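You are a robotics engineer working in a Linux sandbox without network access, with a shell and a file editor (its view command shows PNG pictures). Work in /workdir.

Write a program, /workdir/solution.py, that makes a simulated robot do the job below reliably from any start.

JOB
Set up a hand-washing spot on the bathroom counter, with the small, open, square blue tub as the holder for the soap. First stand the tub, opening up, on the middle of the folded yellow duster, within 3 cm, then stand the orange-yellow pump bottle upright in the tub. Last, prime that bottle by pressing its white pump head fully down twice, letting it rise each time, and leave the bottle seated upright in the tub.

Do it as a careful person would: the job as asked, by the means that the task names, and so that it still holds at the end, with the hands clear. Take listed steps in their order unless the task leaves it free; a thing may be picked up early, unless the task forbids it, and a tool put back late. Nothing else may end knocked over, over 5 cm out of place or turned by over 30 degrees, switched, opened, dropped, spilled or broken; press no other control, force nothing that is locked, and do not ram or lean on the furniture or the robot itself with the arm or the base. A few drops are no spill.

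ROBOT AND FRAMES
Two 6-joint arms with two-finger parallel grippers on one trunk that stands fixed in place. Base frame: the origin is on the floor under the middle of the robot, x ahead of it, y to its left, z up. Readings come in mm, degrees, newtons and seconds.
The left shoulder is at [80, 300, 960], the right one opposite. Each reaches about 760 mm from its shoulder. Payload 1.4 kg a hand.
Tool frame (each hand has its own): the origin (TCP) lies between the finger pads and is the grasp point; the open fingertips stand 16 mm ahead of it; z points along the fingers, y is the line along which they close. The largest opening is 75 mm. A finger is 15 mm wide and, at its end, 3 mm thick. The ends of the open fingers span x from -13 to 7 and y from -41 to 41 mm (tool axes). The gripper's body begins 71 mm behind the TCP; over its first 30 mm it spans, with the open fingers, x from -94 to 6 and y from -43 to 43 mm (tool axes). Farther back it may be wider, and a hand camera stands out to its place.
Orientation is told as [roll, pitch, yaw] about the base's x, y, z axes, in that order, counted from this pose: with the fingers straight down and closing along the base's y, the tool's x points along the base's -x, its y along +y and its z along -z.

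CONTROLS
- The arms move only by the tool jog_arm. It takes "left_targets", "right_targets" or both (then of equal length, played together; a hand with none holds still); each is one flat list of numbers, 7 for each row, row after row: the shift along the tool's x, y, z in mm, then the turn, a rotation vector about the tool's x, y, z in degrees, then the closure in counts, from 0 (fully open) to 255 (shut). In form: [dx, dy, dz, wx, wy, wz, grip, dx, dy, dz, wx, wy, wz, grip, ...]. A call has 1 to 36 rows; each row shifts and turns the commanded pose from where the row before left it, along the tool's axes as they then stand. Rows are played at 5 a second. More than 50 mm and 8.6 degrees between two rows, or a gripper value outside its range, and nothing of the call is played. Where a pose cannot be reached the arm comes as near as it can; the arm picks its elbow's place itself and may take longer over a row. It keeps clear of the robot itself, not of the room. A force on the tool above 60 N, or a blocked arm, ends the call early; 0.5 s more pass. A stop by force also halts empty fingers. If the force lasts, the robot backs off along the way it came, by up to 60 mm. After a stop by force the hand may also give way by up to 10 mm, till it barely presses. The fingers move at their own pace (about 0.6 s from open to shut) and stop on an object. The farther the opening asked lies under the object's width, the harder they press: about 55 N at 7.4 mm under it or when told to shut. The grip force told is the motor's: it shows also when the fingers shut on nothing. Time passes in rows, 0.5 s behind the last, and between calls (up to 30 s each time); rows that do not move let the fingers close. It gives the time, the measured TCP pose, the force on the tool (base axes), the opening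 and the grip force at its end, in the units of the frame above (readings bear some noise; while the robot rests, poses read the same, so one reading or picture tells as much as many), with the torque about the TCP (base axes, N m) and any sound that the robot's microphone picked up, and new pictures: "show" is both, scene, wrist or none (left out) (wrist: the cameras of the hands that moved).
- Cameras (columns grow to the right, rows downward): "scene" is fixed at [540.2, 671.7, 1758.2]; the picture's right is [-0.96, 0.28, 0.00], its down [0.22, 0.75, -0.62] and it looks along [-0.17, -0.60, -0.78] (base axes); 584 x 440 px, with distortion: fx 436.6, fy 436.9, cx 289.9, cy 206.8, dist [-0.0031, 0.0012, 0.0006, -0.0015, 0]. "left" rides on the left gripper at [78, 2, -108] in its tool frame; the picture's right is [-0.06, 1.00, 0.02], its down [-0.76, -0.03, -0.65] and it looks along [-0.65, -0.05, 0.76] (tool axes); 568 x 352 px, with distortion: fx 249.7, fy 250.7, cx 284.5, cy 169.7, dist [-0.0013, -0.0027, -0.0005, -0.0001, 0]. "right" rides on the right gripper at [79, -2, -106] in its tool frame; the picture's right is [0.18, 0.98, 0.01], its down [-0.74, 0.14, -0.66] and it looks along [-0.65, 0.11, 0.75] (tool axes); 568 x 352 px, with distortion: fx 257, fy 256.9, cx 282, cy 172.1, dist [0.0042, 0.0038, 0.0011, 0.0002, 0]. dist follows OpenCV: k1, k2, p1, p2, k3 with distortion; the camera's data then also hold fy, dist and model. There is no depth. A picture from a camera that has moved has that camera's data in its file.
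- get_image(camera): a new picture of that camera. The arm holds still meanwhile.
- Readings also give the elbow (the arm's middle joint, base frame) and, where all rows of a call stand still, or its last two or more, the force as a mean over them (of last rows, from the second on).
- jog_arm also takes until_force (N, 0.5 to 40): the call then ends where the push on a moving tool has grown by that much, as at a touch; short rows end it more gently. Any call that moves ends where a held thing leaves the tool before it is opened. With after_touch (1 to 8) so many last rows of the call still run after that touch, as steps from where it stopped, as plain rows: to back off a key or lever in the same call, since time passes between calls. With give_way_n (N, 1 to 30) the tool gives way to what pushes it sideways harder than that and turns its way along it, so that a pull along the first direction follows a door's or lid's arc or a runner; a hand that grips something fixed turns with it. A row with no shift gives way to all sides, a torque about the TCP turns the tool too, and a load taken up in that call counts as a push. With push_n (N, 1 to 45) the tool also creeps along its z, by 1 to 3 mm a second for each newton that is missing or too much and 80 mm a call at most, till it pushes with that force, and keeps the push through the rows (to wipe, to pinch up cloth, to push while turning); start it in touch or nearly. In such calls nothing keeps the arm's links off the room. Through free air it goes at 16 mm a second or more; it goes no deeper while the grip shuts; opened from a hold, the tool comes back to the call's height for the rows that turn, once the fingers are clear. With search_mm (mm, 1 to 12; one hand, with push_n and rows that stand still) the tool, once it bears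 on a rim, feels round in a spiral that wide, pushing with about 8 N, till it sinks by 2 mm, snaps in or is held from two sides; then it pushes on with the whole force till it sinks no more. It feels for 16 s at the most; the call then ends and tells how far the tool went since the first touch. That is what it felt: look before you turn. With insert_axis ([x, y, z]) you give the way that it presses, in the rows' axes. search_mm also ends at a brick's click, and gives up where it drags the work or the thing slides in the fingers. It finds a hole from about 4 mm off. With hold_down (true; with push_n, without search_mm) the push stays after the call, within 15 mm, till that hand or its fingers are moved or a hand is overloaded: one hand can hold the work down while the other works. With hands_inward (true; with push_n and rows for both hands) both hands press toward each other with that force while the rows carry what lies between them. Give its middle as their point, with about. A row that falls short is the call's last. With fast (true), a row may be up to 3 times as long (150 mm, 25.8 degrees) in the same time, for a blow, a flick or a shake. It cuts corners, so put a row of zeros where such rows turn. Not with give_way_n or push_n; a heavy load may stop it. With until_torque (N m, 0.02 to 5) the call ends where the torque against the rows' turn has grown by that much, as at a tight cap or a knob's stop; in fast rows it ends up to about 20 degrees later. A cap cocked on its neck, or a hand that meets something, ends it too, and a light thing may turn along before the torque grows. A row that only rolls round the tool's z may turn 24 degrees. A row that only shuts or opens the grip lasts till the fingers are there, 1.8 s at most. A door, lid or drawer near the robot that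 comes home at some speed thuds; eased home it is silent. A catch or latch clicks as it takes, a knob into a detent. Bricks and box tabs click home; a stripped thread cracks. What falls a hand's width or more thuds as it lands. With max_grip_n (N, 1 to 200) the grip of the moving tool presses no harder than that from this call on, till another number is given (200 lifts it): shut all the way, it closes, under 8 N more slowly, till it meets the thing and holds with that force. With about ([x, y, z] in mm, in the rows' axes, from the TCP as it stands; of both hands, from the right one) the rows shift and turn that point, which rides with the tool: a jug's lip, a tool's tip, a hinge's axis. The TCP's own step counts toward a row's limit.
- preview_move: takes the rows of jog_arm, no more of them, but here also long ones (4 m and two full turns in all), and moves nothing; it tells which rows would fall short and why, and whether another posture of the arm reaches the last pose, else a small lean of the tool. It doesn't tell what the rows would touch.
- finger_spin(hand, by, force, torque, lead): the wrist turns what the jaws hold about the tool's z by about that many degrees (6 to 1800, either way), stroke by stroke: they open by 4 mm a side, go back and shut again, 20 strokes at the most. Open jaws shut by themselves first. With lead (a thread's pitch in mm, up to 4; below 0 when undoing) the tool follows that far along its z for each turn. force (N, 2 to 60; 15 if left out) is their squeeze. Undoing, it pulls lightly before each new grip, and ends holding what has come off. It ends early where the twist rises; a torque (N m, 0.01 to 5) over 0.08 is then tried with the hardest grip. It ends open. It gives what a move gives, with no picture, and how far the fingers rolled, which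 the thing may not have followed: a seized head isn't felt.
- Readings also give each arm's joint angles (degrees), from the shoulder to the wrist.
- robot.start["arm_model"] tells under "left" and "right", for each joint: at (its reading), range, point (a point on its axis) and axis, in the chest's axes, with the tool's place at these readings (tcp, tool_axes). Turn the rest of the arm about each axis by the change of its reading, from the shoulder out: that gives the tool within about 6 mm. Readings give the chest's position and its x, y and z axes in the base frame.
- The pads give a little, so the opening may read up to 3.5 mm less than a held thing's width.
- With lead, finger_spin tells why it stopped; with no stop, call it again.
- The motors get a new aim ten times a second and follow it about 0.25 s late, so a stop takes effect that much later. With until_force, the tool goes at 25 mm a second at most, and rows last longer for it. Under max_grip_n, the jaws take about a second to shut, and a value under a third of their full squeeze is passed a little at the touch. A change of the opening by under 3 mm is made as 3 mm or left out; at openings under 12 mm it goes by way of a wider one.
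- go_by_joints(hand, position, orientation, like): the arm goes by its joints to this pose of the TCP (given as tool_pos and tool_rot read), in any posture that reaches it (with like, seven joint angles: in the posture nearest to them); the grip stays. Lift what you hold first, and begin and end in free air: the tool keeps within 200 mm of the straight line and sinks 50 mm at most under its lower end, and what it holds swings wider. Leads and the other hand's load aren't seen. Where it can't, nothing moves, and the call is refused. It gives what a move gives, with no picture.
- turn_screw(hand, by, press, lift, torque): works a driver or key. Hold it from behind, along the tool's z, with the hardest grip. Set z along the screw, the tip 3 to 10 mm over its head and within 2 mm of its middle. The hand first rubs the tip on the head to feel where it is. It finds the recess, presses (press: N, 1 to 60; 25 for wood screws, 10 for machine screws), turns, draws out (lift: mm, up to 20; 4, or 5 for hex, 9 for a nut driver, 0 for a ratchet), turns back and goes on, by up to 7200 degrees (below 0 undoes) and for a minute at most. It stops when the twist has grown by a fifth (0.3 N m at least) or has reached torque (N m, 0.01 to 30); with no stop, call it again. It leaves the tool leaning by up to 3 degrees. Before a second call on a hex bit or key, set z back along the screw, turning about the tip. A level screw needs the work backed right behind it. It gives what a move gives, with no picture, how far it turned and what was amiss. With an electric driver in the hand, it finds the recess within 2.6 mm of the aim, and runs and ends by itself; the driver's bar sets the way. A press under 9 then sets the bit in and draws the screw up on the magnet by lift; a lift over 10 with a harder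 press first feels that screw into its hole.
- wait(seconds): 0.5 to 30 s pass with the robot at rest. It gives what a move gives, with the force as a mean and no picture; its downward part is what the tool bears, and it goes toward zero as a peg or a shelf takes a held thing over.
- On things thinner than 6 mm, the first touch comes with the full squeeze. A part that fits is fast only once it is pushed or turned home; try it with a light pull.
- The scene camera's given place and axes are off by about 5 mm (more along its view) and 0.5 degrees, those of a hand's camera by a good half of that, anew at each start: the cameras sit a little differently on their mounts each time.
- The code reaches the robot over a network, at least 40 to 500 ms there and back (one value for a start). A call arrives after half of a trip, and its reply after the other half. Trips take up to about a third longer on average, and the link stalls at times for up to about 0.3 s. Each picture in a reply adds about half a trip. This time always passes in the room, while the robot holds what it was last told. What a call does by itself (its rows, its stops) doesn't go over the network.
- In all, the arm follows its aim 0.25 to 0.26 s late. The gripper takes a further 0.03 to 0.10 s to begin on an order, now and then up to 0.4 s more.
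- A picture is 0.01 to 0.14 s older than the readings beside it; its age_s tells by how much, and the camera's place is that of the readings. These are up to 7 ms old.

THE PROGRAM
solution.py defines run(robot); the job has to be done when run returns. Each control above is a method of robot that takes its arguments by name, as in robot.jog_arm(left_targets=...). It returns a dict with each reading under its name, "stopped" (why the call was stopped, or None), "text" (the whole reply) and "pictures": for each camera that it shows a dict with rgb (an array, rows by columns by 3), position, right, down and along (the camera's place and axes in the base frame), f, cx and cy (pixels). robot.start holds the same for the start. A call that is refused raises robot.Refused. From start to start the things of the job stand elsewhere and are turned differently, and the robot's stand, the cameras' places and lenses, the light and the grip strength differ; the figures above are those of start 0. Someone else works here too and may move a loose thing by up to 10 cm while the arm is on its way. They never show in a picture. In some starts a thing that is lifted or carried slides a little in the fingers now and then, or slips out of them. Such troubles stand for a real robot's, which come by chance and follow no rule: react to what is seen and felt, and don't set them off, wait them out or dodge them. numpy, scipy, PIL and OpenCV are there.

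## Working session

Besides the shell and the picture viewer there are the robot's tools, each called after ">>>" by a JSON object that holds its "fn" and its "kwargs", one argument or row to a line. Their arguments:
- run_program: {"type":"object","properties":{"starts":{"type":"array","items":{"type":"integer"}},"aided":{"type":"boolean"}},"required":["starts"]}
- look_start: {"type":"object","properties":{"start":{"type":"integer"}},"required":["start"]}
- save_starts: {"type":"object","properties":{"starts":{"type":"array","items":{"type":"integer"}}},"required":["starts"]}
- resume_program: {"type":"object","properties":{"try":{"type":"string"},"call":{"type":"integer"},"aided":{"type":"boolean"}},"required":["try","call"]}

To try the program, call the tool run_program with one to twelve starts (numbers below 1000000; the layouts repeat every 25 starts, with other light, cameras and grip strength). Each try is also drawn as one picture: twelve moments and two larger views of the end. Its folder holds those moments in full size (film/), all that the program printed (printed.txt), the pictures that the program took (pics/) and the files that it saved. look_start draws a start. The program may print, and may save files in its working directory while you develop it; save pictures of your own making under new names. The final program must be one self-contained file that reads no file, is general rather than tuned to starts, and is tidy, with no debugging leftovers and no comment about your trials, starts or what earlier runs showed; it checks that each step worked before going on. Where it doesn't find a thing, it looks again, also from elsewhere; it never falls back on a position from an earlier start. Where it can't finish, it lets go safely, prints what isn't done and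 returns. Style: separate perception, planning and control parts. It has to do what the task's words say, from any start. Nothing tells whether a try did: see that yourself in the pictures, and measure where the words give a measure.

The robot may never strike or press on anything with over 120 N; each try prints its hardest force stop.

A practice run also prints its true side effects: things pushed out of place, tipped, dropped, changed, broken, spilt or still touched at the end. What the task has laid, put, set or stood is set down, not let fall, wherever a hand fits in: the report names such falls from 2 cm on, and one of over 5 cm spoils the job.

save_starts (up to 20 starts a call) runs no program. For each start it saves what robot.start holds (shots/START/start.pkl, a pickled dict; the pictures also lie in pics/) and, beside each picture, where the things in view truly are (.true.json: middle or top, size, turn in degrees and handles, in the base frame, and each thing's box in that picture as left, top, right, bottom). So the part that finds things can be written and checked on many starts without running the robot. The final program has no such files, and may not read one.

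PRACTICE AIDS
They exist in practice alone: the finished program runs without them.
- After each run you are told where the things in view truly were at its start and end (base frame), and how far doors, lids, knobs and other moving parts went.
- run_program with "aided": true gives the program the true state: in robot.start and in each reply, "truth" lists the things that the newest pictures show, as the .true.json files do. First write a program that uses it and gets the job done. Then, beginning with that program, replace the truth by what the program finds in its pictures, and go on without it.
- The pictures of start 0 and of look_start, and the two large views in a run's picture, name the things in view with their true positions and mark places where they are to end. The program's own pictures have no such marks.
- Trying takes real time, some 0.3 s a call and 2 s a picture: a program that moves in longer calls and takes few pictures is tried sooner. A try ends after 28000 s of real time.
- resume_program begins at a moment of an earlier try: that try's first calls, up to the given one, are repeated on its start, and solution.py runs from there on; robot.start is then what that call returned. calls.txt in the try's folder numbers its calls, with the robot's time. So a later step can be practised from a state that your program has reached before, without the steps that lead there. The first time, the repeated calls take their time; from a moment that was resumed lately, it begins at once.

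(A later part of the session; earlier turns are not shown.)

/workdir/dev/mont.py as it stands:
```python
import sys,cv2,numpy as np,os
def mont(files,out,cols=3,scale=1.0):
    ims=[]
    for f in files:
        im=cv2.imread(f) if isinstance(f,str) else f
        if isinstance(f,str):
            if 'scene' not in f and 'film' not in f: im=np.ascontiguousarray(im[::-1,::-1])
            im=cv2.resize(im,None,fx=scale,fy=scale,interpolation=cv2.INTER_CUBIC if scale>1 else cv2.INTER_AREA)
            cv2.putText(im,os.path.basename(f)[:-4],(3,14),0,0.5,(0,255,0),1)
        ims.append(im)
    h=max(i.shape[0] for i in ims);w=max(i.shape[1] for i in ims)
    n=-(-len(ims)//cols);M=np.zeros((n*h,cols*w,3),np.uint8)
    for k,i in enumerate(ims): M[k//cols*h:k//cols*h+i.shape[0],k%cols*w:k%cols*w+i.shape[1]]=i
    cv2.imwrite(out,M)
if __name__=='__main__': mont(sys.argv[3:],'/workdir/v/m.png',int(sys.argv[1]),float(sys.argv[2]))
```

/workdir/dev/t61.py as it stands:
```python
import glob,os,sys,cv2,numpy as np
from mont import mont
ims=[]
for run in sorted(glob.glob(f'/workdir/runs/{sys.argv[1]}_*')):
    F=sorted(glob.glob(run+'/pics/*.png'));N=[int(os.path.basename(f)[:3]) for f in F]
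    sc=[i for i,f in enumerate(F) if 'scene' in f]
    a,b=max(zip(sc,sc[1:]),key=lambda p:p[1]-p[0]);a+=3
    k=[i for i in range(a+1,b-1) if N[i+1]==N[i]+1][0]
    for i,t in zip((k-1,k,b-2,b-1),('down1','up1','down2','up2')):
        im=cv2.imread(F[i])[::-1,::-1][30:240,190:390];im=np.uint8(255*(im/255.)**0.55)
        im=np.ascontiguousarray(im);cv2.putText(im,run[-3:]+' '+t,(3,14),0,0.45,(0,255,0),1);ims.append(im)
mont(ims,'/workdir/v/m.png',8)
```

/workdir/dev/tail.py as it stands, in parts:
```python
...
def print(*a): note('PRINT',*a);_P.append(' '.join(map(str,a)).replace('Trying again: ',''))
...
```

>>> {"fn": "run_program", "kwargs": {
  "starts": [201,303,404,506,607,709,810,912,1014,1116,1218,1322]
}}

```text
start 201: the program ran to its end; ended at 186 s after 177 calls; force stops 0; side effects: none; picture: runs/038_start201/film.png
truly, at the start (base frame, mm): detergent cup middle [584.0, -211.0, 899.0], turned -63.0 degrees; folded duster middle [479.0, 318.0, 881.0]; hand wash pump bottle middle [617.0, 157.0, 940.0], turned 111.0 degrees; hand wash pump bottle pump middle [622.0, 159.0, 1036.0], slid to -0.0 (shut 0.0, open 12.0); spectacles middle [647.0, 383.0, 893.0], turned -68.0 degrees; silver bangle middle [688.0, 225.0, 876.0], turned 12.0 degrees; dental retainer middle [637.0, 532.0, 876.0], turned -41.0 degrees; counter top right drawer middle [726.0, -428.0, 703.0], slid to 0.0 (shut 0.0, open 391.0); rinsing cup middle [715.0, -14.0, 909.0], turned -9.0 degrees; tablet middle [705.0, 140.0, 878.0], turned -17.0 degrees; pill dish middle [701.0, 128.0, 877.0], turned -17.0 degrees; ultrasonic cleaner start button middle [748.0, 333.0, 919.0], slid to -0.0 (shut 0.0, open 3.0)
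truly, at the end (base frame, mm): detergent cup middle [483.0, 316.0, 912.0], turned 1.0 degrees; folded duster middle [479.0, 317.0, 880.0]; hand wash pump bottle middle [485.0, 317.0, 956.0], turned 107.0 degrees; washer cup top [483.0, 316.0, 888.0], turned 1.0 degrees; hand wash pump bottle pump middle [490.0, 319.0, 1052.0], slid to -0.0 (shut 0.0, open 12.0); spectacles middle [647.0, 383.0, 893.0], turned -68.0 degrees; dental retainer middle [637.0, 532.0, 876.0], turned -41.0 degrees; bath brush middle [424.0, -722.0, 1352.0], turned -174.0 degrees
truly, parts that move: hand wash pump bottle pump slides from 0 (shut) to 12 (open) mm: -0 at the start, -0 to 12 on the way, -0 at the end; counter top right drawer slides from 0 (shut) to 391 (open) mm: 0 at the start, 0 to 0 on the way, 0 at the end; ultrasonic cleaner start button slides from 0 (shut) to 3 (open) mm: -0 at the start, -0 to -0 on the way, -0 at the end; hair dryer switch slides from 0 (shut) to 18 (open) mm: 0 at the start, 0 to 0 on the way, 0 at the end; straightener jaw turns from 0 (shut) to 10 (open) degrees: -0 at the start, -0 to -0 on the way, -0 at the end; facial steamer switch slides from 0 (shut) to 12 (open) mm: 0 at the start, 0 to 0 on the way, 0 at the end; ultrasonic cleaner lid turns from 0 (shut) to 98 (open) degrees: -0 at the start, -0 to -0 on the way, -0 at the end; ultraviolet steriliser start button slides from 0 (shut) to 3 (open) mm: -0 at the start, -0 to -0 on the way, -0 at the end
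Done.

start 303: the program ran to its end; ended at 221 s after 185 calls; force stops 0; side effects: none; picture: runs/038_start303/film.png
truly, at the start (base frame, mm): detergent cup middle [495.0, -160.0, 904.0], turned -2.0 degrees; folded duster middle [480.0, 325.0, 886.0]; hand wash pump bottle middle [525.0, 147.0, 944.0], turned -120.0 degrees; washer cup top [495.0, -160.0, 880.0], turned -2.0 degrees; hand wash pump bottle pump middle [521.0, 150.0, 1040.0], slid to -0.0 (shut 0.0, open 12.0); spectacles middle [623.0, 365.0, 897.0], turned -83.0 degrees; dental retainer middle [575.0, 517.0, 881.0], turned 27.0 degrees; counter top right drawer middle [670.0, -435.0, 707.0], slid to 0.0 (shut 0.0, open 391.0); silver bangle middle [673.0, 220.0, 880.0], turned 11.0 degrees; ultrasonic cleaner start button middle [685.0, 327.0, 923.0], slid to -0.0 (shut 0.0, open 3.0); tablet middle [631.0, 78.0, 882.0], turned 12.0 degrees; tablet middle [624.0, 53.0, 882.0], turned -96.0 degrees; pill dish middle [634.0, 65.0, 882.0], turned 12.0 degrees; tablet middle [647.0, 60.0, 882.0], turned 120.0 degrees; hair dryer middle [782.0, -194.0, 914.0], turned -83.0 degrees; counter left door middle [397.0, 317.0, 464.0], turned to 0.0 degrees (shut 0.0, open 105.0)
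truly, at the end (base frame, mm): detergent cup middle [480.0, 324.0, 916.0], turned 95.0 degrees; folded duster middle [480.0, 325.0, 885.0]; hand wash pump bottle middle [480.0, 320.0, 960.0], turned -109.0 degrees; washer cup top [480.0, 324.0, 892.0], turned 95.0 degrees; hand wash pump bottle pump middle [474.0, 322.0, 1056.0], slid to -0.0 (shut 0.0, open 12.0); dental retainer middle [575.0, 517.0, 881.0], turned 27.0 degrees; spectacles middle [623.0, 365.0, 897.0], turned -83.0 degrees; ultrasonic cleaner start button middle [685.0, 327.0, 923.0], slid to -0.0 (shut 0.0, open 3.0)
truly, parts that move: hand wash pump bottle pump slides from 0 (shut) to 12 (open) mm: -0 at the start, -0 to 12 on the way, -0 at the end; counter top right drawer slides from 0 (shut) to 391 (open) mm: 0 at the start, 0 to 0 on the way, 0 at the end; ultrasonic cleaner start button slides from 0 (shut) to 3 (open) mm: -0 at the start, -0 to -0 on the way, -0 at the end; counter left door turns from 0 (shut) to 105 (open) degrees: 0 at the start, 0 to 0 on the way, 0 at the end; hair dryer switch slides from 0 (shut) to 18 (open) mm: 0 at the start, 0 to 0 on the way, 0 at the end; facial steamer switch slides from 0 (shut) to 12 (open) mm: 0 at the start, 0 to 0 on the way, 0 at the end; straightener jaw turns from 0 (shut) to 10 (open) degrees: -0 at the start, -0 to -0 on the way, -0 at the end; ultrasonic cleaner lid turns from 0 (shut) to 98 (open) degrees: -0 at the start, -0 to -0 on the way, -0 at the end
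Done.

start 404: the program ran to its end; ended at 153 s after 157 calls; force stops 0; side effects: none; picture: runs/038_start404/film.png
truly, at the start (base frame, mm): detergent cup middle [506.0, -136.0, 908.0], turned -7.0 degrees; folded duster middle [495.0, 153.0, 891.0]; hand wash pump bottle middle [490.0, -37.0, 949.0], turned 57.0 degrees; washer cup top [506.0, -136.0, 885.0], turned -7.0 degrees; hand wash pump bottle pump middle [494.0, -40.0, 1045.0], slid to -0.0 (shut 0.0, open 12.0); spectacles middle [670.0, 245.0, 902.0], turned -92.0 degrees; rinsing cup middle [664.0, -173.0, 919.0], turned -2.0 degrees; dental retainer middle [686.0, 390.0, 886.0], turned -2.0 degrees; tablet middle [640.0, -71.0, 887.0], turned -69.0 degrees; tablet middle [635.0, -46.0, 887.0], turned 39.0 degrees; pill dish middle [643.0, -56.0, 886.0], turned 39.0 degrees; counter top right drawer middle [592.0, -553.0, 712.0], slid to 0.0 (shut 0.0, open 391.0); silver bangle middle [679.0, 99.0, 885.0], turned -2.0 degrees; tablet middle [657.0, -54.0, 887.0], turned 147.0 degrees; ultrasonic cleaner start button middle [725.0, 197.0, 928.0], slid to -0.0 (shut 0.0, open 3.0); counter left door middle [439.0, 233.0, 469.0], turned to 0.0 degrees (shut 0.0, open 105.0)
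truly, at the end (base frame, mm): detergent cup middle [496.0, 153.0, 921.0], turned 36.0 degrees; folded duster middle [495.0, 153.0, 889.0]; hand wash pump bottle middle [497.0, 156.0, 965.0], turned 71.0 degrees; washer cup top [496.0, 153.0, 897.0], turned 36.0 degrees; hand wash pump bottle pump middle [502.0, 155.0, 1061.0], slid to -0.0 (shut 0.0, open 12.0)
truly, parts that move: hand wash pump bottle pump slides from 0 (shut) to 12 (open) mm: -0 at the start, -0 to 12 on the way, -0 at the end; counter top right drawer slides from 0 (shut) to 391 (open) mm: 0 at the start, 0 to 0 on the way, 0 at the end; ultrasonic cleaner start button slides from 0 (shut) to 3 (open) mm: -0 at the start, -0 to -0 on the way, -0 at the end; counter left door turns from 0 (shut) to 105 (open) degrees: 0 at the start, 0 to 0 on the way, 0 at the end; facial steamer switch slides from 0 (shut) to 12 (open) mm: 0 at the start, 0 to 0 on the way, 0 at the end; hair dryer switch slides from 0 (shut) to 18 (open) mm: 0 at the start, 0 to 0 on the way, 0 at the end; ultrasonic cleaner lid turns from 0 (shut) to 98 (open) degrees: -0 at the start, -0 to -0 on the way, -0 at the end
Done.

start 506: the program ran to its end; ended at 185 s after 188 calls; force stops 0; side effects: none; picture: runs/038_start506/film.png
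truly, at the start (base frame, mm): detergent cup middle [471.0, -132.0, 913.0], turned -97.0 degrees; folded duster middle [459.0, 220.0, 895.0]; hand wash pump bottle middle [583.0, 35.0, 953.0], turned 158.0 degrees; washer cup top [471.0, -132.0, 889.0], turned -97.0 degrees; hand wash pump bottle pump middle [585.0, 40.0, 1049.0], slid to -0.0 (shut 0.0, open 12.0); spectacles middle [614.0, 316.0, 906.0], turned -97.0 degrees; rinsing cup middle [638.0, -38.0, 923.0], turned 35.0 degrees; dental retainer middle [634.0, 456.0, 890.0], turned 7.0 degrees; silver bangle middle [663.0, 172.0, 889.0], turned 10.0 degrees; counter top right drawer middle [685.0, -490.0, 716.0], slid to 0.0 (shut 0.0, open 391.0); ultrasonic cleaner start button middle [702.0, 272.0, 932.0], slid to -0.0 (shut 0.0, open 3.0); tablet middle [648.0, 76.0, 891.0], turned -135.0 degrees; tablet middle [669.0, 91.0, 891.0], turned -27.0 degrees; pill dish middle [663.0, 80.0, 891.0], turned -27.0 degrees; hair dryer middle [797.0, -249.0, 923.0], turned -83.0 degrees; counter left door middle [414.0, 264.0, 473.0], turned to 0.0 degrees (shut 0.0, open 105.0)
truly, at the end (base frame, mm): detergent cup middle [462.0, 218.0, 925.0], turned -10.0 degrees; folded duster middle [459.0, 220.0, 894.0]; hand wash pump bottle middle [460.0, 225.0, 970.0], turned 178.0 degrees; washer cup top [462.0, 217.0, 902.0], turned -10.0 degrees; hand wash pump bottle pump middle [459.0, 231.0, 1065.0], slid to -0.0 (shut 0.0, open 12.0); spectacles middle [614.0, 316.0, 906.0], turned -97.0 degrees; dental retainer middle [634.0, 456.0, 890.0], turned 7.0 degrees; toothbrush middle [597.0, 617.0, 894.0], turned -85.0 degrees
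truly, parts that move: hand wash pump bottle pump slides from 0 (shut) to 12 (open) mm: -0 at the start, -0 to 12 on the way, -0 at the end; counter top right drawer slides from 0 (shut) to 391 (open) mm: 0 at the start, 0 to 0 on the way, 0 at the end; ultrasonic cleaner start button slides from 0 (shut) to 3 (open) mm: -0 at the start, -0 to -0 on the way, -0 at the end; counter left door turns from 0 (shut) to 105 (open) degrees: 0 at the start, 0 to 0 on the way, 0 at the end; facial steamer switch slides from 0 (shut) to 12 (open) mm: 0 at the start, 0 to 0 on the way, 0 at the end; hair dryer switch slides from 0 (shut) to 18 (open) mm: 0 at the start, 0 to 0 on the way, 0 at the end; counter right door turns from 0 (shut) to 105 (open) degrees: 0 at the start, 0 to 0 on the way, 0 at the end; ultrasonic cleaner lid turns from 0 (shut) to 98 (open) degrees: -0 at the start, -0 to -0 on the way, -0 at the end
Trying again: the tub is not where it was
Done.

start 607: the program ran to its end; ended at 197 s after 143 calls; force stops 0; side effects: none; picture: runs/038_start607/film.png
truly, at the start (base frame, mm): detergent cup middle [460.0, -195.0, 906.0], turned 72.0 degrees; folded duster middle [475.0, 95.0, 888.0]; hand wash pump bottle middle [539.0, -107.0, 946.0], turned 146.0 degrees; hand wash pump bottle pump middle [542.0, -103.0, 1042.0], slid to -0.0 (shut 0.0, open 12.0); spectacles middle [630.0, 187.0, 899.0], turned -63.0 degrees; tablet middle [619.0, -84.0, 884.0], turned -128.0 degrees; dental retainer middle [693.0, 314.0, 883.0], turned -4.0 degrees; pill dish middle [634.0, -79.0, 884.0], turned -20.0 degrees; tablet middle [643.0, -90.0, 884.0], turned 88.0 degrees; rinsing cup middle [690.0, -188.0, 916.0], turned -33.0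 degrees; tablet middle [638.0, -67.0, 884.0], turned -20.0 degrees
truly, at the end (base frame, mm): detergent cup middle [478.0, 96.0, 918.0], turned 133.0 degrees; folded duster middle [475.0, 94.0, 886.0]; hand wash pump bottle middle [477.0, 102.0, 962.0], turned 167.0 degrees; washer cup top [478.0, 95.0, 894.0], turned 133.0 degrees; hand wash pump bottle pump middle [478.0, 108.0, 1058.0], slid to -0.0 (shut 0.0, open 12.0)
truly, parts that move: hand wash pump bottle pump slides from 0 (shut) to 12 (open) mm: -0 at the start, -0 to 12 on the way, -0 at the end; facial steamer switch slides from 0 (shut) to 12 (open) mm: 0 at the start, 0 to 0 on the way, 0 at the end; ultrasonic cleaner start button slides from 0 (shut) to 3 (open) mm: -0 at the start, -0 to -0 on the way, -0 at the end; ultrasonic cleaner lid turns from 0 (shut) to 98 (open) degrees: -0 at the start, -0 to -0 on the way, -0 at the end
Done.

start 709: the program ran to its end; ended at 227 s after 219 calls; force stops 0; side effects: none; picture: runs/038_start709/film.png
truly, at the start (base frame, mm): detergent cup middle [550.0, -159.0, 915.0], turned -120.0 degrees; folded duster middle [472.0, 324.0, 897.0]; hand wash pump bottle middle [536.0, 66.0, 955.0], turned -124.0 degrees; washer cup top [550.0, -159.0, 891.0], turned -120.0 degrees; hand wash pump bottle pump middle [531.0, 69.0, 1051.0], slid to -0.0 (shut 0.0, open 12.0); spectacles middle [648.0, 320.0, 908.0], turned -86.0 degrees; silver bangle middle [656.0, 177.0, 891.0], turned 9.0 degrees; tablet middle [608.0, 51.0, 893.0], turned -144.0 degrees; pill dish middle [623.0, 52.0, 893.0], turned -36.0 degrees; tablet middle [631.0, 62.0, 893.0], turned -36.0 degrees; tablet middle [628.0, 38.0, 893.0], turned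 72.0 degrees; dental retainer middle [648.0, 466.0, 892.0], turned 4.0 degrees; ultrasonic cleaner start button middle [708.0, 279.0, 934.0], slid to -0.0 (shut 0.0, open 3.0); counter top right drawer middle [655.0, -481.0, 718.0], slid to 0.0 (shut 0.0, open 391.0); counter left door middle [420.0, 284.0, 475.0], turned to 0.0 degrees (shut 0.0, open 105.0)
truly, at the end (base frame, mm): detergent cup middle [472.0, 323.0, 927.0], turned -85.0 degrees; folded duster middle [472.0, 324.0, 895.0]; hand wash pump bottle middle [474.0, 331.0, 971.0], turned -100.0 degrees; washer cup top [472.0, 323.0, 903.0], turned -85.0 degrees; hand wash pump bottle pump middle [469.0, 332.0, 1067.0], slid to -0.0 (shut 0.0, open 12.0); spectacles middle [648.0, 320.0, 908.0], turned -86.0 degrees; dental retainer middle [648.0, 466.0, 892.0], turned 4.0 degrees
truly, parts that move: hand wash pump bottle pump slides from 0 (shut) to 12 (open) mm: -0 at the start, -0 to 12 on the way, -0 at the end; ultrasonic cleaner start button slides from 0 (shut) to 3 (open) mm: -0 at the start, -0 to -0 on the way, -0 at the end; counter top right drawer slides from 0 (shut) to 391 (open) mm: 0 at the start, 0 to 0 on the way, 0 at the end; counter left door turns from 0 (shut) to 105 (open) degrees: 0 at the start, 0 to 0 on the way, 0 at the end; hair dryer switch slides from 0 (shut) to 18 (open) mm: 0 at the start, 0 to 0 on the way, 0 at the end; facial steamer switch slides from 0 (shut) to 12 (open) mm: 0 at the start, 0 to 0 on the way, 0 at the end; counter right door turns from 0 (shut) to 105 (open) degrees: 0 at the start, 0 to 0 on the way, 0 at the end; ultrasonic cleaner lid turns from 0 (shut) to 98 (open) degrees: -0 at the start, -0 to -0 on the way, -0 at the end
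Trying again: stopped in row 8 (left hand): the held thing left the tool
Done.

start 810: the program ran to its end; ended at 331 s after 264 calls; force stops 0; side effects: none; picture: runs/038_start810/film.png
truly, at the start (base frame, mm): detergent cup middle [499.0, -349.0, 903.0], turned -80.0 degrees; folded duster middle [536.0, 175.0, 885.0]; hand wash pump bottle middle [564.0, -73.0, 944.0], turned -57.0 degrees; washer cup top [499.0, -349.0, 880.0], turned -80.0 degrees; hand wash pump bottle pump middle [560.0, -76.0, 1039.0], slid to -0.0 (shut 0.0, open 12.0); dental retainer middle [693.0, 297.0, 880.0], turned -44.0 degrees; spectacles middle [717.0, 133.0, 896.0], turned -97.0 degrees; counter top right drawer middle [575.0, -656.0, 707.0], slid to 0.0 (shut 0.0, open 391.0); toothbrush middle [746.0, 442.0, 883.0], turned -99.0 degrees; toothbrush middle [780.0, 448.0, 883.0], turned -95.0 degrees; silver bangle middle [669.0, -17.0, 880.0], turned -56.0 degrees; ultraviolet steriliser start button middle [817.0, 347.0, 908.0], slid to -0.0 (shut 0.0, open 3.0); ultrasonic cleaner start button middle [768.0, 81.0, 923.0], slid to -0.0 (shut 0.0, open 3.0)
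truly, at the end (base frame, mm): detergent cup middle [535.0, 177.0, 915.0], turned -16.0 degrees; folded duster middle [536.0, 175.0, 884.0]; hand wash pump bottle middle [537.0, 175.0, 960.0], turned 12.0 degrees; washer cup top [535.0, 177.0, 892.0], turned -16.0 degrees; hand wash pump bottle pump middle [538.0, 170.0, 1056.0], slid to -0.0 (shut 0.0, open 12.0)
truly, parts that move: hand wash pump bottle pump slides from 0 (shut) to 12 (open) mm: -0 at the start, -0 to 12 on the way, -0 at the end; counter top right drawer slides from 0 (shut) to 391 (open) mm: 0 at the start, 0 to 0 on the way, 0 at the end; ultraviolet steriliser start button slides from 0 (shut) to 3 (open) mm: -0 at the start, -0 to -0 on the way, -0 at the end; ultrasonic cleaner start button slides from 0 (shut) to 3 (open) mm: -0 at the start, -0 to -0 on the way, -0 at the end; facial steamer switch slides from 0 (shut) to 12 (open) mm: 0 at the start, 0 to 0 on the way, 0 at the end; straightener jaw turns from 0 (shut) to 10 (open) degrees: -0 at the start, -0 to -0 on the way, -0 at the end; hair dryer switch slides from 0 (shut) to 18 (open) mm: 0 at the start, 0 to 0 on the way, 0 at the end; ultrasonic cleaner lid turns from 0 (shut) to 98 (open) degrees: -0 at the start, -0 to -0 on the way, -0 at the end
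Trying again: the tub is not where it was
Trying again: stopped in row 8 (left hand): the held thing left the tool
Trying again: stopped in row 5 (left hand): the held thing left the tool
Done.

start 912: the program ran to its end; ended at 192 s after 184 calls; force stops 0; side effects: none; picture: runs/038_start912/film.png
truly, at the start (base frame, mm): detergent cup middle [452.0, -262.0, 906.0], turned 176.0 degrees; folded duster middle [472.0, 234.0, 888.0]; hand wash pump bottle middle [553.0, 48.0, 947.0], turned 39.0 degrees; hand wash pump bottle pump middle [556.0, 44.0, 1042.0], slid to -0.0 (shut 0.0, open 12.0); spectacles middle [635.0, 293.0, 899.0], turned -89.0 degrees; dental retainer middle [678.0, 425.0, 883.0], turned -2.0 degrees; counter top right drawer middle [586.0, -518.0, 710.0], slid to 0.0 (shut 0.0, open 391.0); silver bangle middle [672.0, 134.0, 883.0], turned -2.0 degrees; ultrasonic cleaner start button middle [718.0, 233.0, 926.0], slid to -0.0 (shut 0.0, open 3.0); tablet middle [628.0, 32.0, 884.0], turned 54.0 degrees; pill dish middle [639.0, 25.0, 884.0], turned 54.0 degrees; counter left door middle [432.0, 268.0, 466.0], turned to 0.0 degrees (shut 0.0, open 105.0); tablet middle [652.0, 29.0, 884.0], turned 162.0 degrees; rinsing cup middle [701.0, -102.0, 916.0], turned -50.0 degrees; tablet middle [640.0, 9.0, 884.0], turned -54.0 degrees
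truly, at the end (base frame, mm): detergent cup middle [475.0, 234.0, 918.0], turned -99.0 degrees; folded duster middle [472.0, 235.0, 887.0]; hand wash pump bottle middle [476.0, 233.0, 963.0], turned 47.0 degrees; washer cup top [475.0, 234.0, 895.0], turned -99.0 degrees; hand wash pump bottle pump middle [480.0, 229.0, 1059.0], slid to -0.0 (shut 0.0, open 12.0); spectacles middle [635.0, 293.0, 899.0], turned -89.0 degrees
truly, parts that move: hand wash pump bottle pump slides from 0 (shut) to 12 (open) mm: -0 at the start, -0 to 12 on the way, -0 at the end; counter top right drawer slides from 0 (shut) to 391 (open) mm: 0 at the start, 0 to 0 on the way, 0 at the end; ultrasonic cleaner start button slides from 0 (shut) to 3 (open) mm: -0 at the start, -0 to -0 on the way, -0 at the end; counter left door turns from 0 (shut) to 105 (open) degrees: 0 at the start, 0 to 0 on the way, 0 at the end; hair dryer switch slides from 0 (shut) to 18 (open) mm: 0 at the start, 0 to 0 on the way, 0 at the end; straightener jaw turns from 0 (shut) to 10 (open) degrees: -0 at the start, -0 to -0 on the way, -0 at the end; facial steamer switch slides from 0 (shut) to 12 (open) mm: 0 at the start, 0 to 0 on the way, 0 at the end; ultrasonic cleaner lid turns from 0 (shut) to 98 (open) degrees: -0 at the start, -0 to -0 on the way, -0 at the end
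Done.

start 1014: the program ran to its end; ended at 206 s after 193 calls; force stops 0; side effects: none; picture: runs/038_start1014/film.png
truly, at the start (base frame, mm): detergent cup middle [546.0, -213.0, 904.0], turned 168.0 degrees; folded duster middle [442.0, 311.0, 886.0]; hand wash pump bottle middle [550.0, 49.0, 944.0], turned -109.0 degrees; hand wash pump bottle pump middle [545.0, 50.0, 1040.0], slid to -0.0 (shut 0.0, open 12.0); spectacles middle [631.0, 288.0, 897.0], turned -89.0 degrees; dental retainer middle [602.0, 451.0, 881.0], turned 30.0 degrees; rinsing cup middle [578.0, -37.0, 914.0], turned -36.0 degrees; silver bangle middle [649.0, 143.0, 880.0], turned 1.0 degrees; ultrasonic cleaner start button middle [689.0, 244.0, 923.0], slid to -0.0 (shut 0.0, open 3.0); counter top right drawer middle [598.0, -513.0, 707.0], slid to 0.0 (shut 0.0, open 391.0); tablet middle [642.0, 54.0, 882.0], turned 1.0 degrees; tablet middle [631.0, 31.0, 882.0], turned -107.0 degrees; pill dish middle [642.0, 41.0, 882.0], turned 1.0 degrees; counter left door middle [401.0, 263.0, 464.0], turned to 0.0 degrees (shut 0.0, open 105.0); toothbrush middle [618.0, 597.0, 884.0], turned -91.0 degrees; tablet middle [654.0, 33.0, 882.0], turned 109.0 degrees
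truly, at the end (base frame, mm): detergent cup middle [444.0, 308.0, 916.0], turned -88.0 degrees; folded duster middle [442.0, 311.0, 884.0]; hand wash pump bottle middle [447.0, 312.0, 961.0], turned -80.0 degrees; washer cup top [444.0, 308.0, 893.0], turned -88.0 degrees; hand wash pump bottle pump middle [442.0, 311.0, 1056.0], slid to -0.0 (shut 0.0, open 12.0); dental retainer middle [602.0, 451.0, 881.0], turned 30.0 degrees; spectacles middle [631.0, 288.0, 897.0], turned -89.0 degrees; toothbrush middle [618.0, 597.0, 884.0], turned -91.0 degrees
truly, parts that move: hand wash pump bottle pump slides from 0 (shut) to 12 (open) mm: -0 at the start, -0 to 12 on the way, -0 at the end; ultrasonic cleaner start button slides from 0 (shut) to 3 (open) mm: -0 at the start, -0 to -0 on the way, -0 at the end; counter top right drawer slides from 0 (shut) to 391 (open) mm: 0 at the start, 0 to 0 on the way, 0 at the end; counter left door turns from 0 (shut) to 105 (open) degrees: 0 at the start, 0 to 0 on the way, 0 at the end; hair dryer switch slides from 0 (shut) to 18 (open) mm: 0 at the start, 0 to 0 on the way, 0 at the end; facial steamer switch slides from 0 (shut) to 12 (open) mm: 0 at the start, 0 to 0 on the way, 0 at the end; straightener jaw turns from 0 (shut) to 10 (open) degrees: -0 at the start, -0 to -0 on the way, -0 at the end; counter right door turns from 0 (shut) to 105 (open) degrees: 0 at the start, 0 to 0 on the way, 0 at the end
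Done.

start 1116: the program ran to its end; ended at 193 s after 150 calls; force stops 0; side effects: none; picture: runs/038_start1116/film.png
truly, at the start (base frame, mm): detergent cup middle [461.0, -185.0, 902.0], turned -155.0 degrees; folded duster middle [500.0, 221.0, 883.0]; hand wash pump bottle middle [540.0, -29.0, 942.0], turned 69.0 degrees; washer cup top [461.0, -185.0, 878.0], turned -155.0 degrees; hand wash pump bottle pump middle [545.0, -31.0, 1038.0], slid to -0.0 (shut 0.0, open 12.0); spectacles middle [688.0, 203.0, 895.0], turned -113.0 degrees; rinsing cup middle [653.0, -113.0, 912.0], turned -64.0 degrees; dental retainer middle [738.0, 356.0, 879.0], turned -6.0 degrees; counter top right drawer middle [587.0, -579.0, 705.0], slid to 0.0 (shut 0.0, open 391.0)
truly, at the end (base frame, mm): detergent cup middle [502.0, 223.0, 914.0], turned -99.0 degrees; folded duster middle [500.0, 221.0, 882.0]; hand wash pump bottle middle [502.0, 223.0, 958.0], turned 94.0 degrees; washer cup top [502.0, 223.0, 890.0], turned -99.0 degrees; hand wash pump bottle pump middle [507.0, 223.0, 1054.0], slid to -0.0 (shut 0.0, open 12.0)
truly, parts that move: hand wash pump bottle pump slides from 0 (shut) to 12 (open) mm: -0 at the start, -0 to 12 on the way, -0 at the end; counter top right drawer slides from 0 (shut) to 391 (open) mm: 0 at the start, 0 to 0 on the way, 0 at the end; facial steamer switch slides from 0 (shut) to 12 (open) mm: 0 at the start, 0 to 0 on the way, 0 at the end; ultrasonic cleaner start button slides from 0 (shut) to 3 (open) mm: -0 at the start, -0 to -0 on the way, -0 at the end; ultrasonic cleaner lid turns from 0 (shut) to 98 (open) degrees: -0 at the start, -0 to -0 on the way, -0 at the end; ultraviolet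 steriliser start button slides from 0 (shut) to 3 (open) mm: -0 at the start, -0 to -0 on the way, -0 at the end
Done.

start 1218: the program ran to its end; ended at 225 s after 187 calls; force stops 0; side effects: none; picture: runs/038_start1218/film.png
truly, at the start (base frame, mm): detergent cup middle [486.0, -220.0, 916.0], turned -113.0 degrees; folded duster middle [501.0, 263.0, 898.0]; hand wash pump bottle middle [526.0, -14.0, 957.0], turned -165.0 degrees; washer cup top [486.0, -220.0, 893.0], turned -113.0 degrees; hand wash pump bottle pump middle [524.0, -9.0, 1052.0], slid to -0.0 (shut 0.0, open 12.0); spectacles middle [661.0, 265.0, 909.0], turned -93.0 degrees; rinsing cup middle [619.0, -128.0, 926.0], turned -27.0 degrees; dental retainer middle [678.0, 410.0, 893.0], turned -3.0 degrees; counter top right drawer middle [577.0, -532.0, 720.0], slid to 0.0 (shut 0.0, open 391.0); silver bangle middle [669.0, 119.0, 893.0], turned -3.0 degrees; ultrasonic cleaner start button middle [716.0, 217.0, 936.0], slid to -0.0 (shut 0.0, open 3.0); tablet middle [616.0, 5.0, 894.0], turned -129.0 degrees; counter left door middle [430.0, 255.0, 476.0], turned to 0.0 degrees (shut 0.0, open 105.0); tablet middle [635.0, 22.0, 894.0], turned -21.0 degrees; pill dish middle [631.0, 10.0, 894.0], turned -21.0 degrees; tablet middle [639.0, -2.0, 894.0], turned 87.0 degrees
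truly, at the end (base frame, mm): detergent cup middle [502.0, 264.0, 928.0], turned -5.0 degrees; folded duster middle [501.0, 263.0, 897.0]; hand wash pump bottle middle [502.0, 260.0, 973.0], turned -145.0 degrees; washer cup top [502.0, 264.0, 905.0], turned -5.0 degrees; hand wash pump bottle pump middle [499.0, 264.0, 1068.0], slid to -0.0 (shut 0.0, open 12.0); spectacles middle [661.0, 265.0, 909.0], turned -93.0 degrees; dental retainer middle [678.0, 410.0, 893.0], turned -3.0 degrees
truly, parts that move: hand wash pump bottle pump slides from 0 (shut) to 12 (open) mm: -0 at the start, -0 to 12 on the way, -0 at the end; counter top right drawer slides from 0 (shut) to 391 (open) mm: 0 at the start, 0 to 0 on the way, 0 at the end; ultrasonic cleaner start button slides from 0 (shut) to 3 (open) mm: -0 at the start, -0 to -0 on the way, -0 at the end; counter left door turns from 0 (shut) to 105 (open) degrees: 0 at the start, 0 to 0 on the way, 0 at the end; hair dryer switch slides from 0 (shut) to 18 (open) mm: 0 at the start, 0 to 0 on the way, 0 at the end; facial steamer switch slides from 0 (shut) to 12 (open) mm: 0 at the start, 0 to 0 on the way, 0 at the end; ultrasonic cleaner lid turns from 0 (shut) to 98 (open) degrees: -0 at the start, -0 to -0 on the way, -0 at the end; ultraviolet steriliser start button slides from 0 (shut) to 3 (open) mm: -0 at the start, -0 to -0 on the way, -0 at the end
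Done.

start 1322: the program ran to its end; ended at 197 s after 181 calls; force stops 0; side effects: none; picture: runs/038_start1322/film.png
truly, at the start (base frame, mm): detergent cup middle [420.0, -204.0, 901.0], turned 120.0 degrees; folded duster middle [519.0, 286.0, 884.0]; hand wash pump bottle middle [541.0, 68.0, 942.0], turned -64.0 degrees; washer cup top [420.0, -204.0, 878.0], turned 120.0 degrees; hand wash pump bottle pump middle [536.0, 65.0, 1037.0], slid to -0.0 (shut 0.0, open 12.0); spectacles middle [673.0, 271.0, 894.0], turned -90.0 degrees; dental retainer middle [678.0, 432.0, 878.0], turned -5.0 degrees; silver bangle middle [667.0, 127.0, 878.0], turned -45.0 degrees; rinsing cup middle [668.0, -102.0, 911.0], turned 52.0 degrees; ultrasonic cleaner start button middle [731.0, 226.0, 921.0], slid to -0.0 (shut 0.0, open 3.0); counter top right drawer middle [632.0, -529.0, 705.0], slid to 0.0 (shut 0.0, open 391.0); counter left door middle [443.0, 249.0, 461.0], turned to 0.0 degrees (shut 0.0, open 105.0)
truly, at the end (base frame, mm): detergent cup middle [524.0, 288.0, 914.0], turned 179.0 degrees; folded duster middle [519.0, 286.0, 882.0]; hand wash pump bottle middle [523.0, 286.0, 958.0], turned -40.0 degrees; washer cup top [524.0, 288.0, 890.0], turned 179.0 degrees; hand wash pump bottle pump middle [520.0, 282.0, 1054.0], slid to -0.0 (shut 0.0, open 12.0)
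truly, parts that move: hand wash pump bottle pump slides from 0 (shut) to 12 (open) mm: -0 at the start, -0 to 12 on the way, -0 at the end; ultrasonic cleaner start button slides from 0 (shut) to 3 (open) mm: -0 at the start, -0 to -0 on the way, -0 at the end; counter top right drawer slides from 0 (shut) to 391 (open) mm: 0 at the start, 0 to 0 on the way, 0 at the end; counter left door turns from 0 (shut) to 105 (open) degrees: 0 at the start, 0 to 0 on the way, 0 at the end; facial steamer switch slides from 0 (shut) to 12 (open) mm: 0 at the start, 0 to 0 on the way, 0 at the end; straightener jaw turns from 0 (shut) to 10 (open) degrees: -0 at the start, -0 to -0 on the way, -0 at the end; hair dryer switch slides from 0 (shut) to 18 (open) mm: 0 at the start, 0 to 0 on the way, 0 at the end; ultrasonic cleaner lid turns from 0 (shut) to 98 (open) degrees: -0 at the start, -0 to -0 on the way, -0 at the end
Trying again: the tub is not where it was
Done.
```

```bash
cd /workdir/dev && python t61.py 038 && cmp ../solution.py ../runs/038_start810/solution.py && echo same; for s in 709 810; do ls ../runs/038_start$s/pics | grep scene.png | cut -c1-3 | tr '\n' ' '; echo; done
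```

```text
000 004 008 015 019 027 030 034 048 051 056 060 064 074 078 083 095 098 102 106 109 120 124 128 131 136 139 153 156 160 235 
000 004 009 012 017 021 025 032 035 039 054 057 062 066 070 074 078 086 100 103 108 112 115 127 131 135 139 145 153 157 161 164 170 173 188 191 195 284 Traceback (most recent call last):
  File "/workdir/dev/t61.py", line 8, in <module>
    k=[i for i in range(a+1,b-1) if N[i+1]==N[i]+1][0]
      ~~~~~~~~~~~~~~~~~~~~~~~~~~~~~~~~~~~~~~~~~~~~~^^^
IndexError: list index out of range
```

View /workdir/v/m.png

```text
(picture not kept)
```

View /workdir/runs/038_start810/film.png

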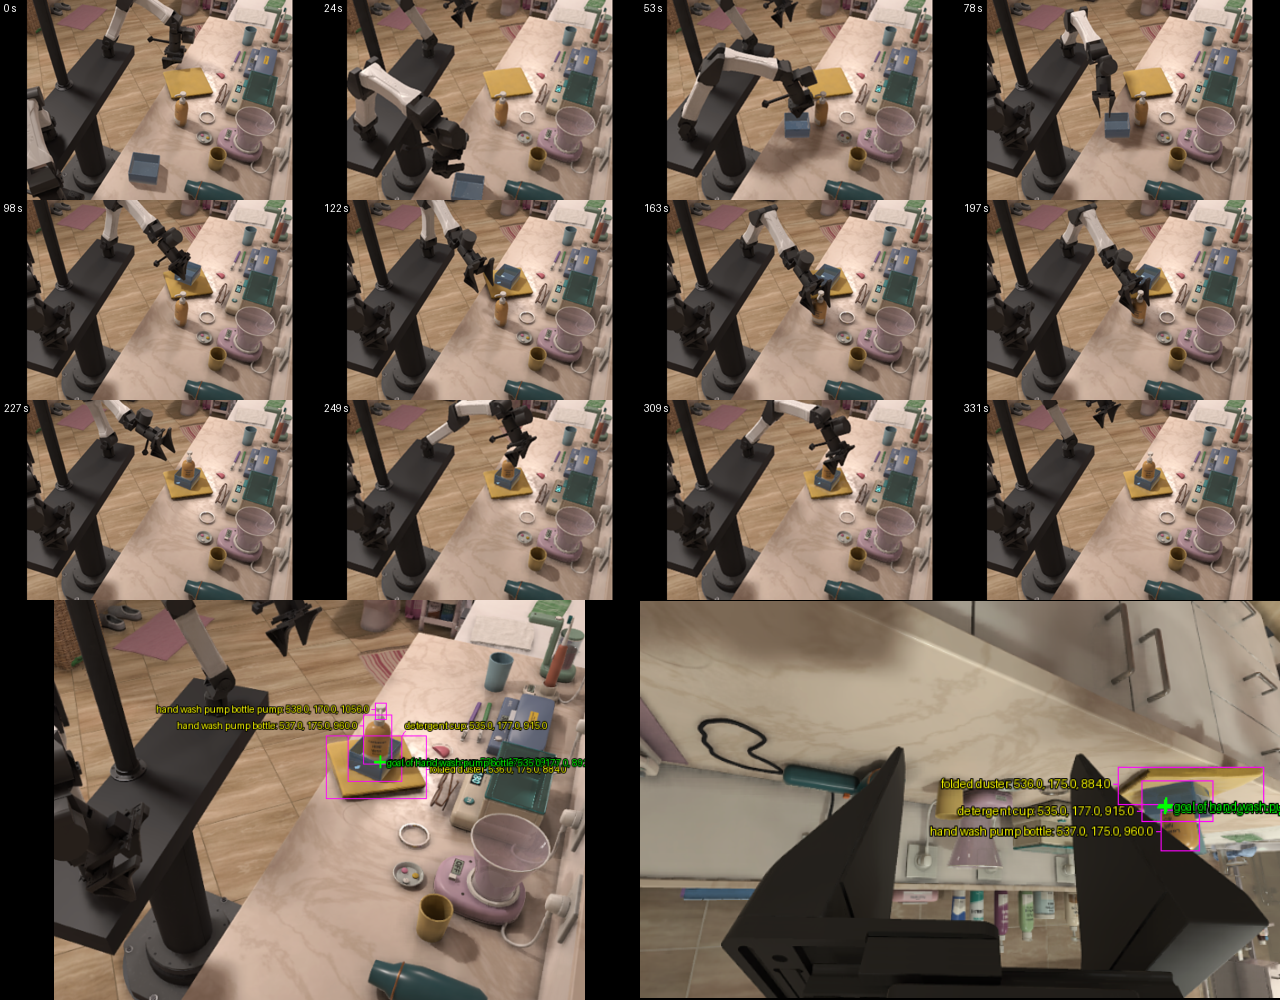

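View /workdir/runs/038_start709/film.png

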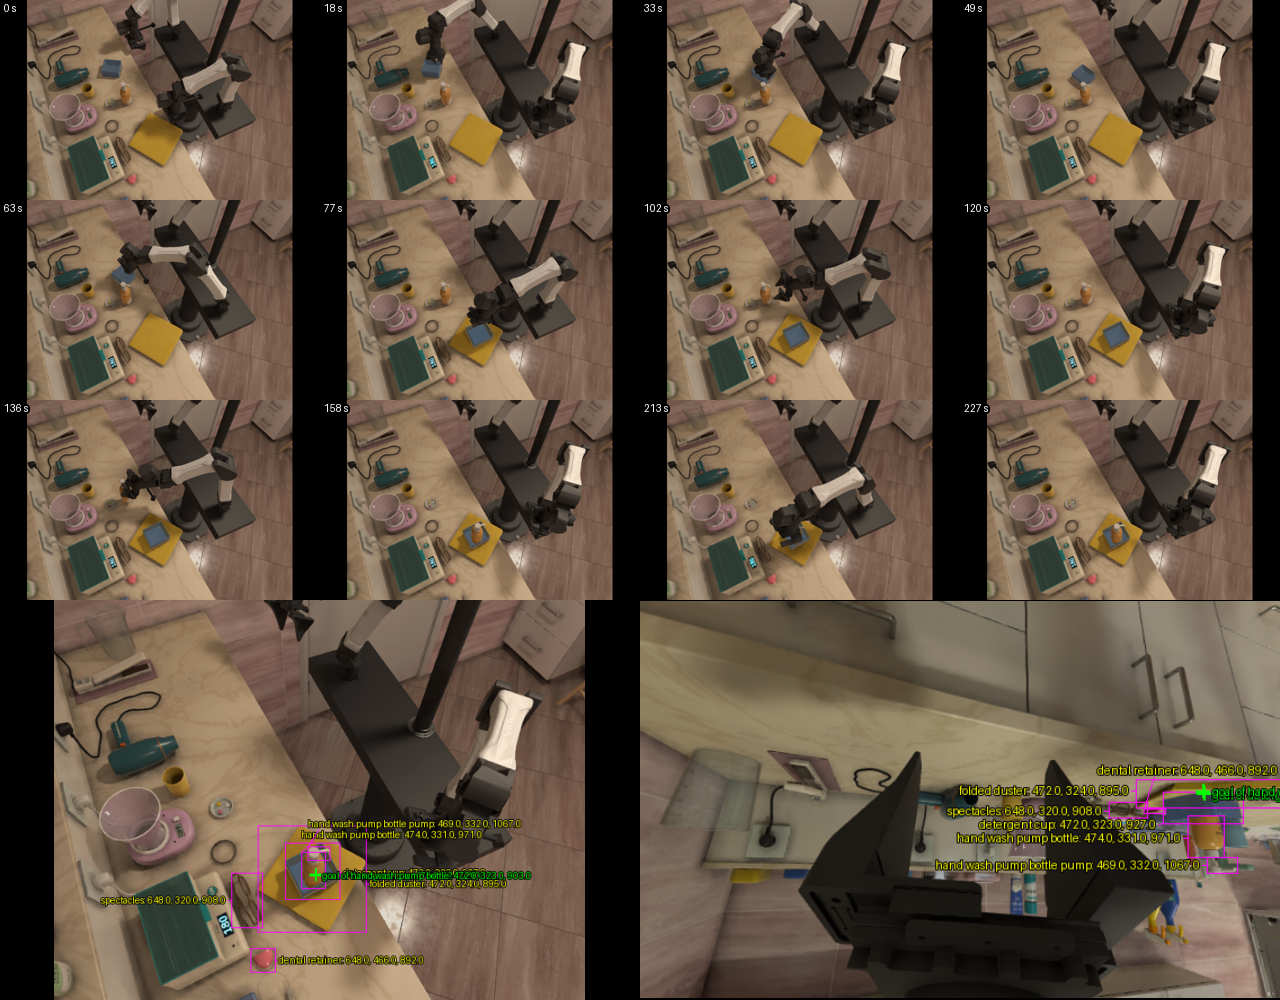

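```bash
cd /workdir/dev && cat > t61.py <<'E'
import glob,os,sys,cv2,json,numpy as np
from mont import mont
ims=[]
for run in sorted(glob.glob(f'/workdir/runs/{sys.argv[1]}_*')):
    F=sorted(glob.glob(run+'/pics/*.png'))[3:]
    C=[l.split() for l in open(run+'/calls.txt')];N=[int(c[0]) for c in C if c[3]=='get_image']
    assert len(N)==len(F)
    sc=[i for i,f in enumerate(F) if 'scene' in f]
    a,b=max(zip(sc,sc[1:]),key=lambda p:p[1]-p[0]);a+=3
    K=[i for i in range(a+1,b-1) if N[i+1]==N[i]+1];k=K[0];tag=run.split('start')[1];print(tag,len(K),end='; ')
    for i,t in zip((k-1,k,b-2,b-1),('down1','up1','down2','up2')):
        im=cv2.imread(F[i])[::-1,::-1][30:240,190:390];im=np.uint8(255*(im/255.)**0.55)
        im=np.ascontiguousarray(im);cv2.putText(im,tag+' '+t,(3,14),0,0.45,(0,255,0),1);ims.append(im)
mont(ims,'/workdir/v/strokes038.png',8)
E
python t61.py 038; cmp ../solution.py ../runs/038_start810/solution.py && echo same
python - <<'E'
import glob,os,cv2,sys
sys.path.insert(0,'/workdir/dev')
from mont import mont
ims=[]
for r in ('036_start150','036_start163','036_start165','036_start169','038_start506','038_start810','038_start1322'):
    F=sorted(glob.glob(f'/workdir/runs/{r}/pics/*.png'))[3:]
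    S=[f for f,g,h in zip(F,F[1:],F[2:]) if 'scene' in f and 'left' in g and 'right' in h]
    im=cv2.addWeighted(cv2.imread(S[0]),.5,cv2.imread(S[1]),.5,0);im=cv2.resize(im,None,fx=.68,fy=.68,interpolation=cv2.INTER_AREA)
    cv2.putText(im,r[4:],(3,14),0,0.5,(0,255,0),1);ims.append(im)
mont(ims,'/workdir/v/moved.png',4)
E
```

```text
1014 1; 1116 1; 1218 1; 1322 1; 201 1; 303 1; 404 1; 506 1; 607 1; 709 1; 810 1; 912 1; same
```

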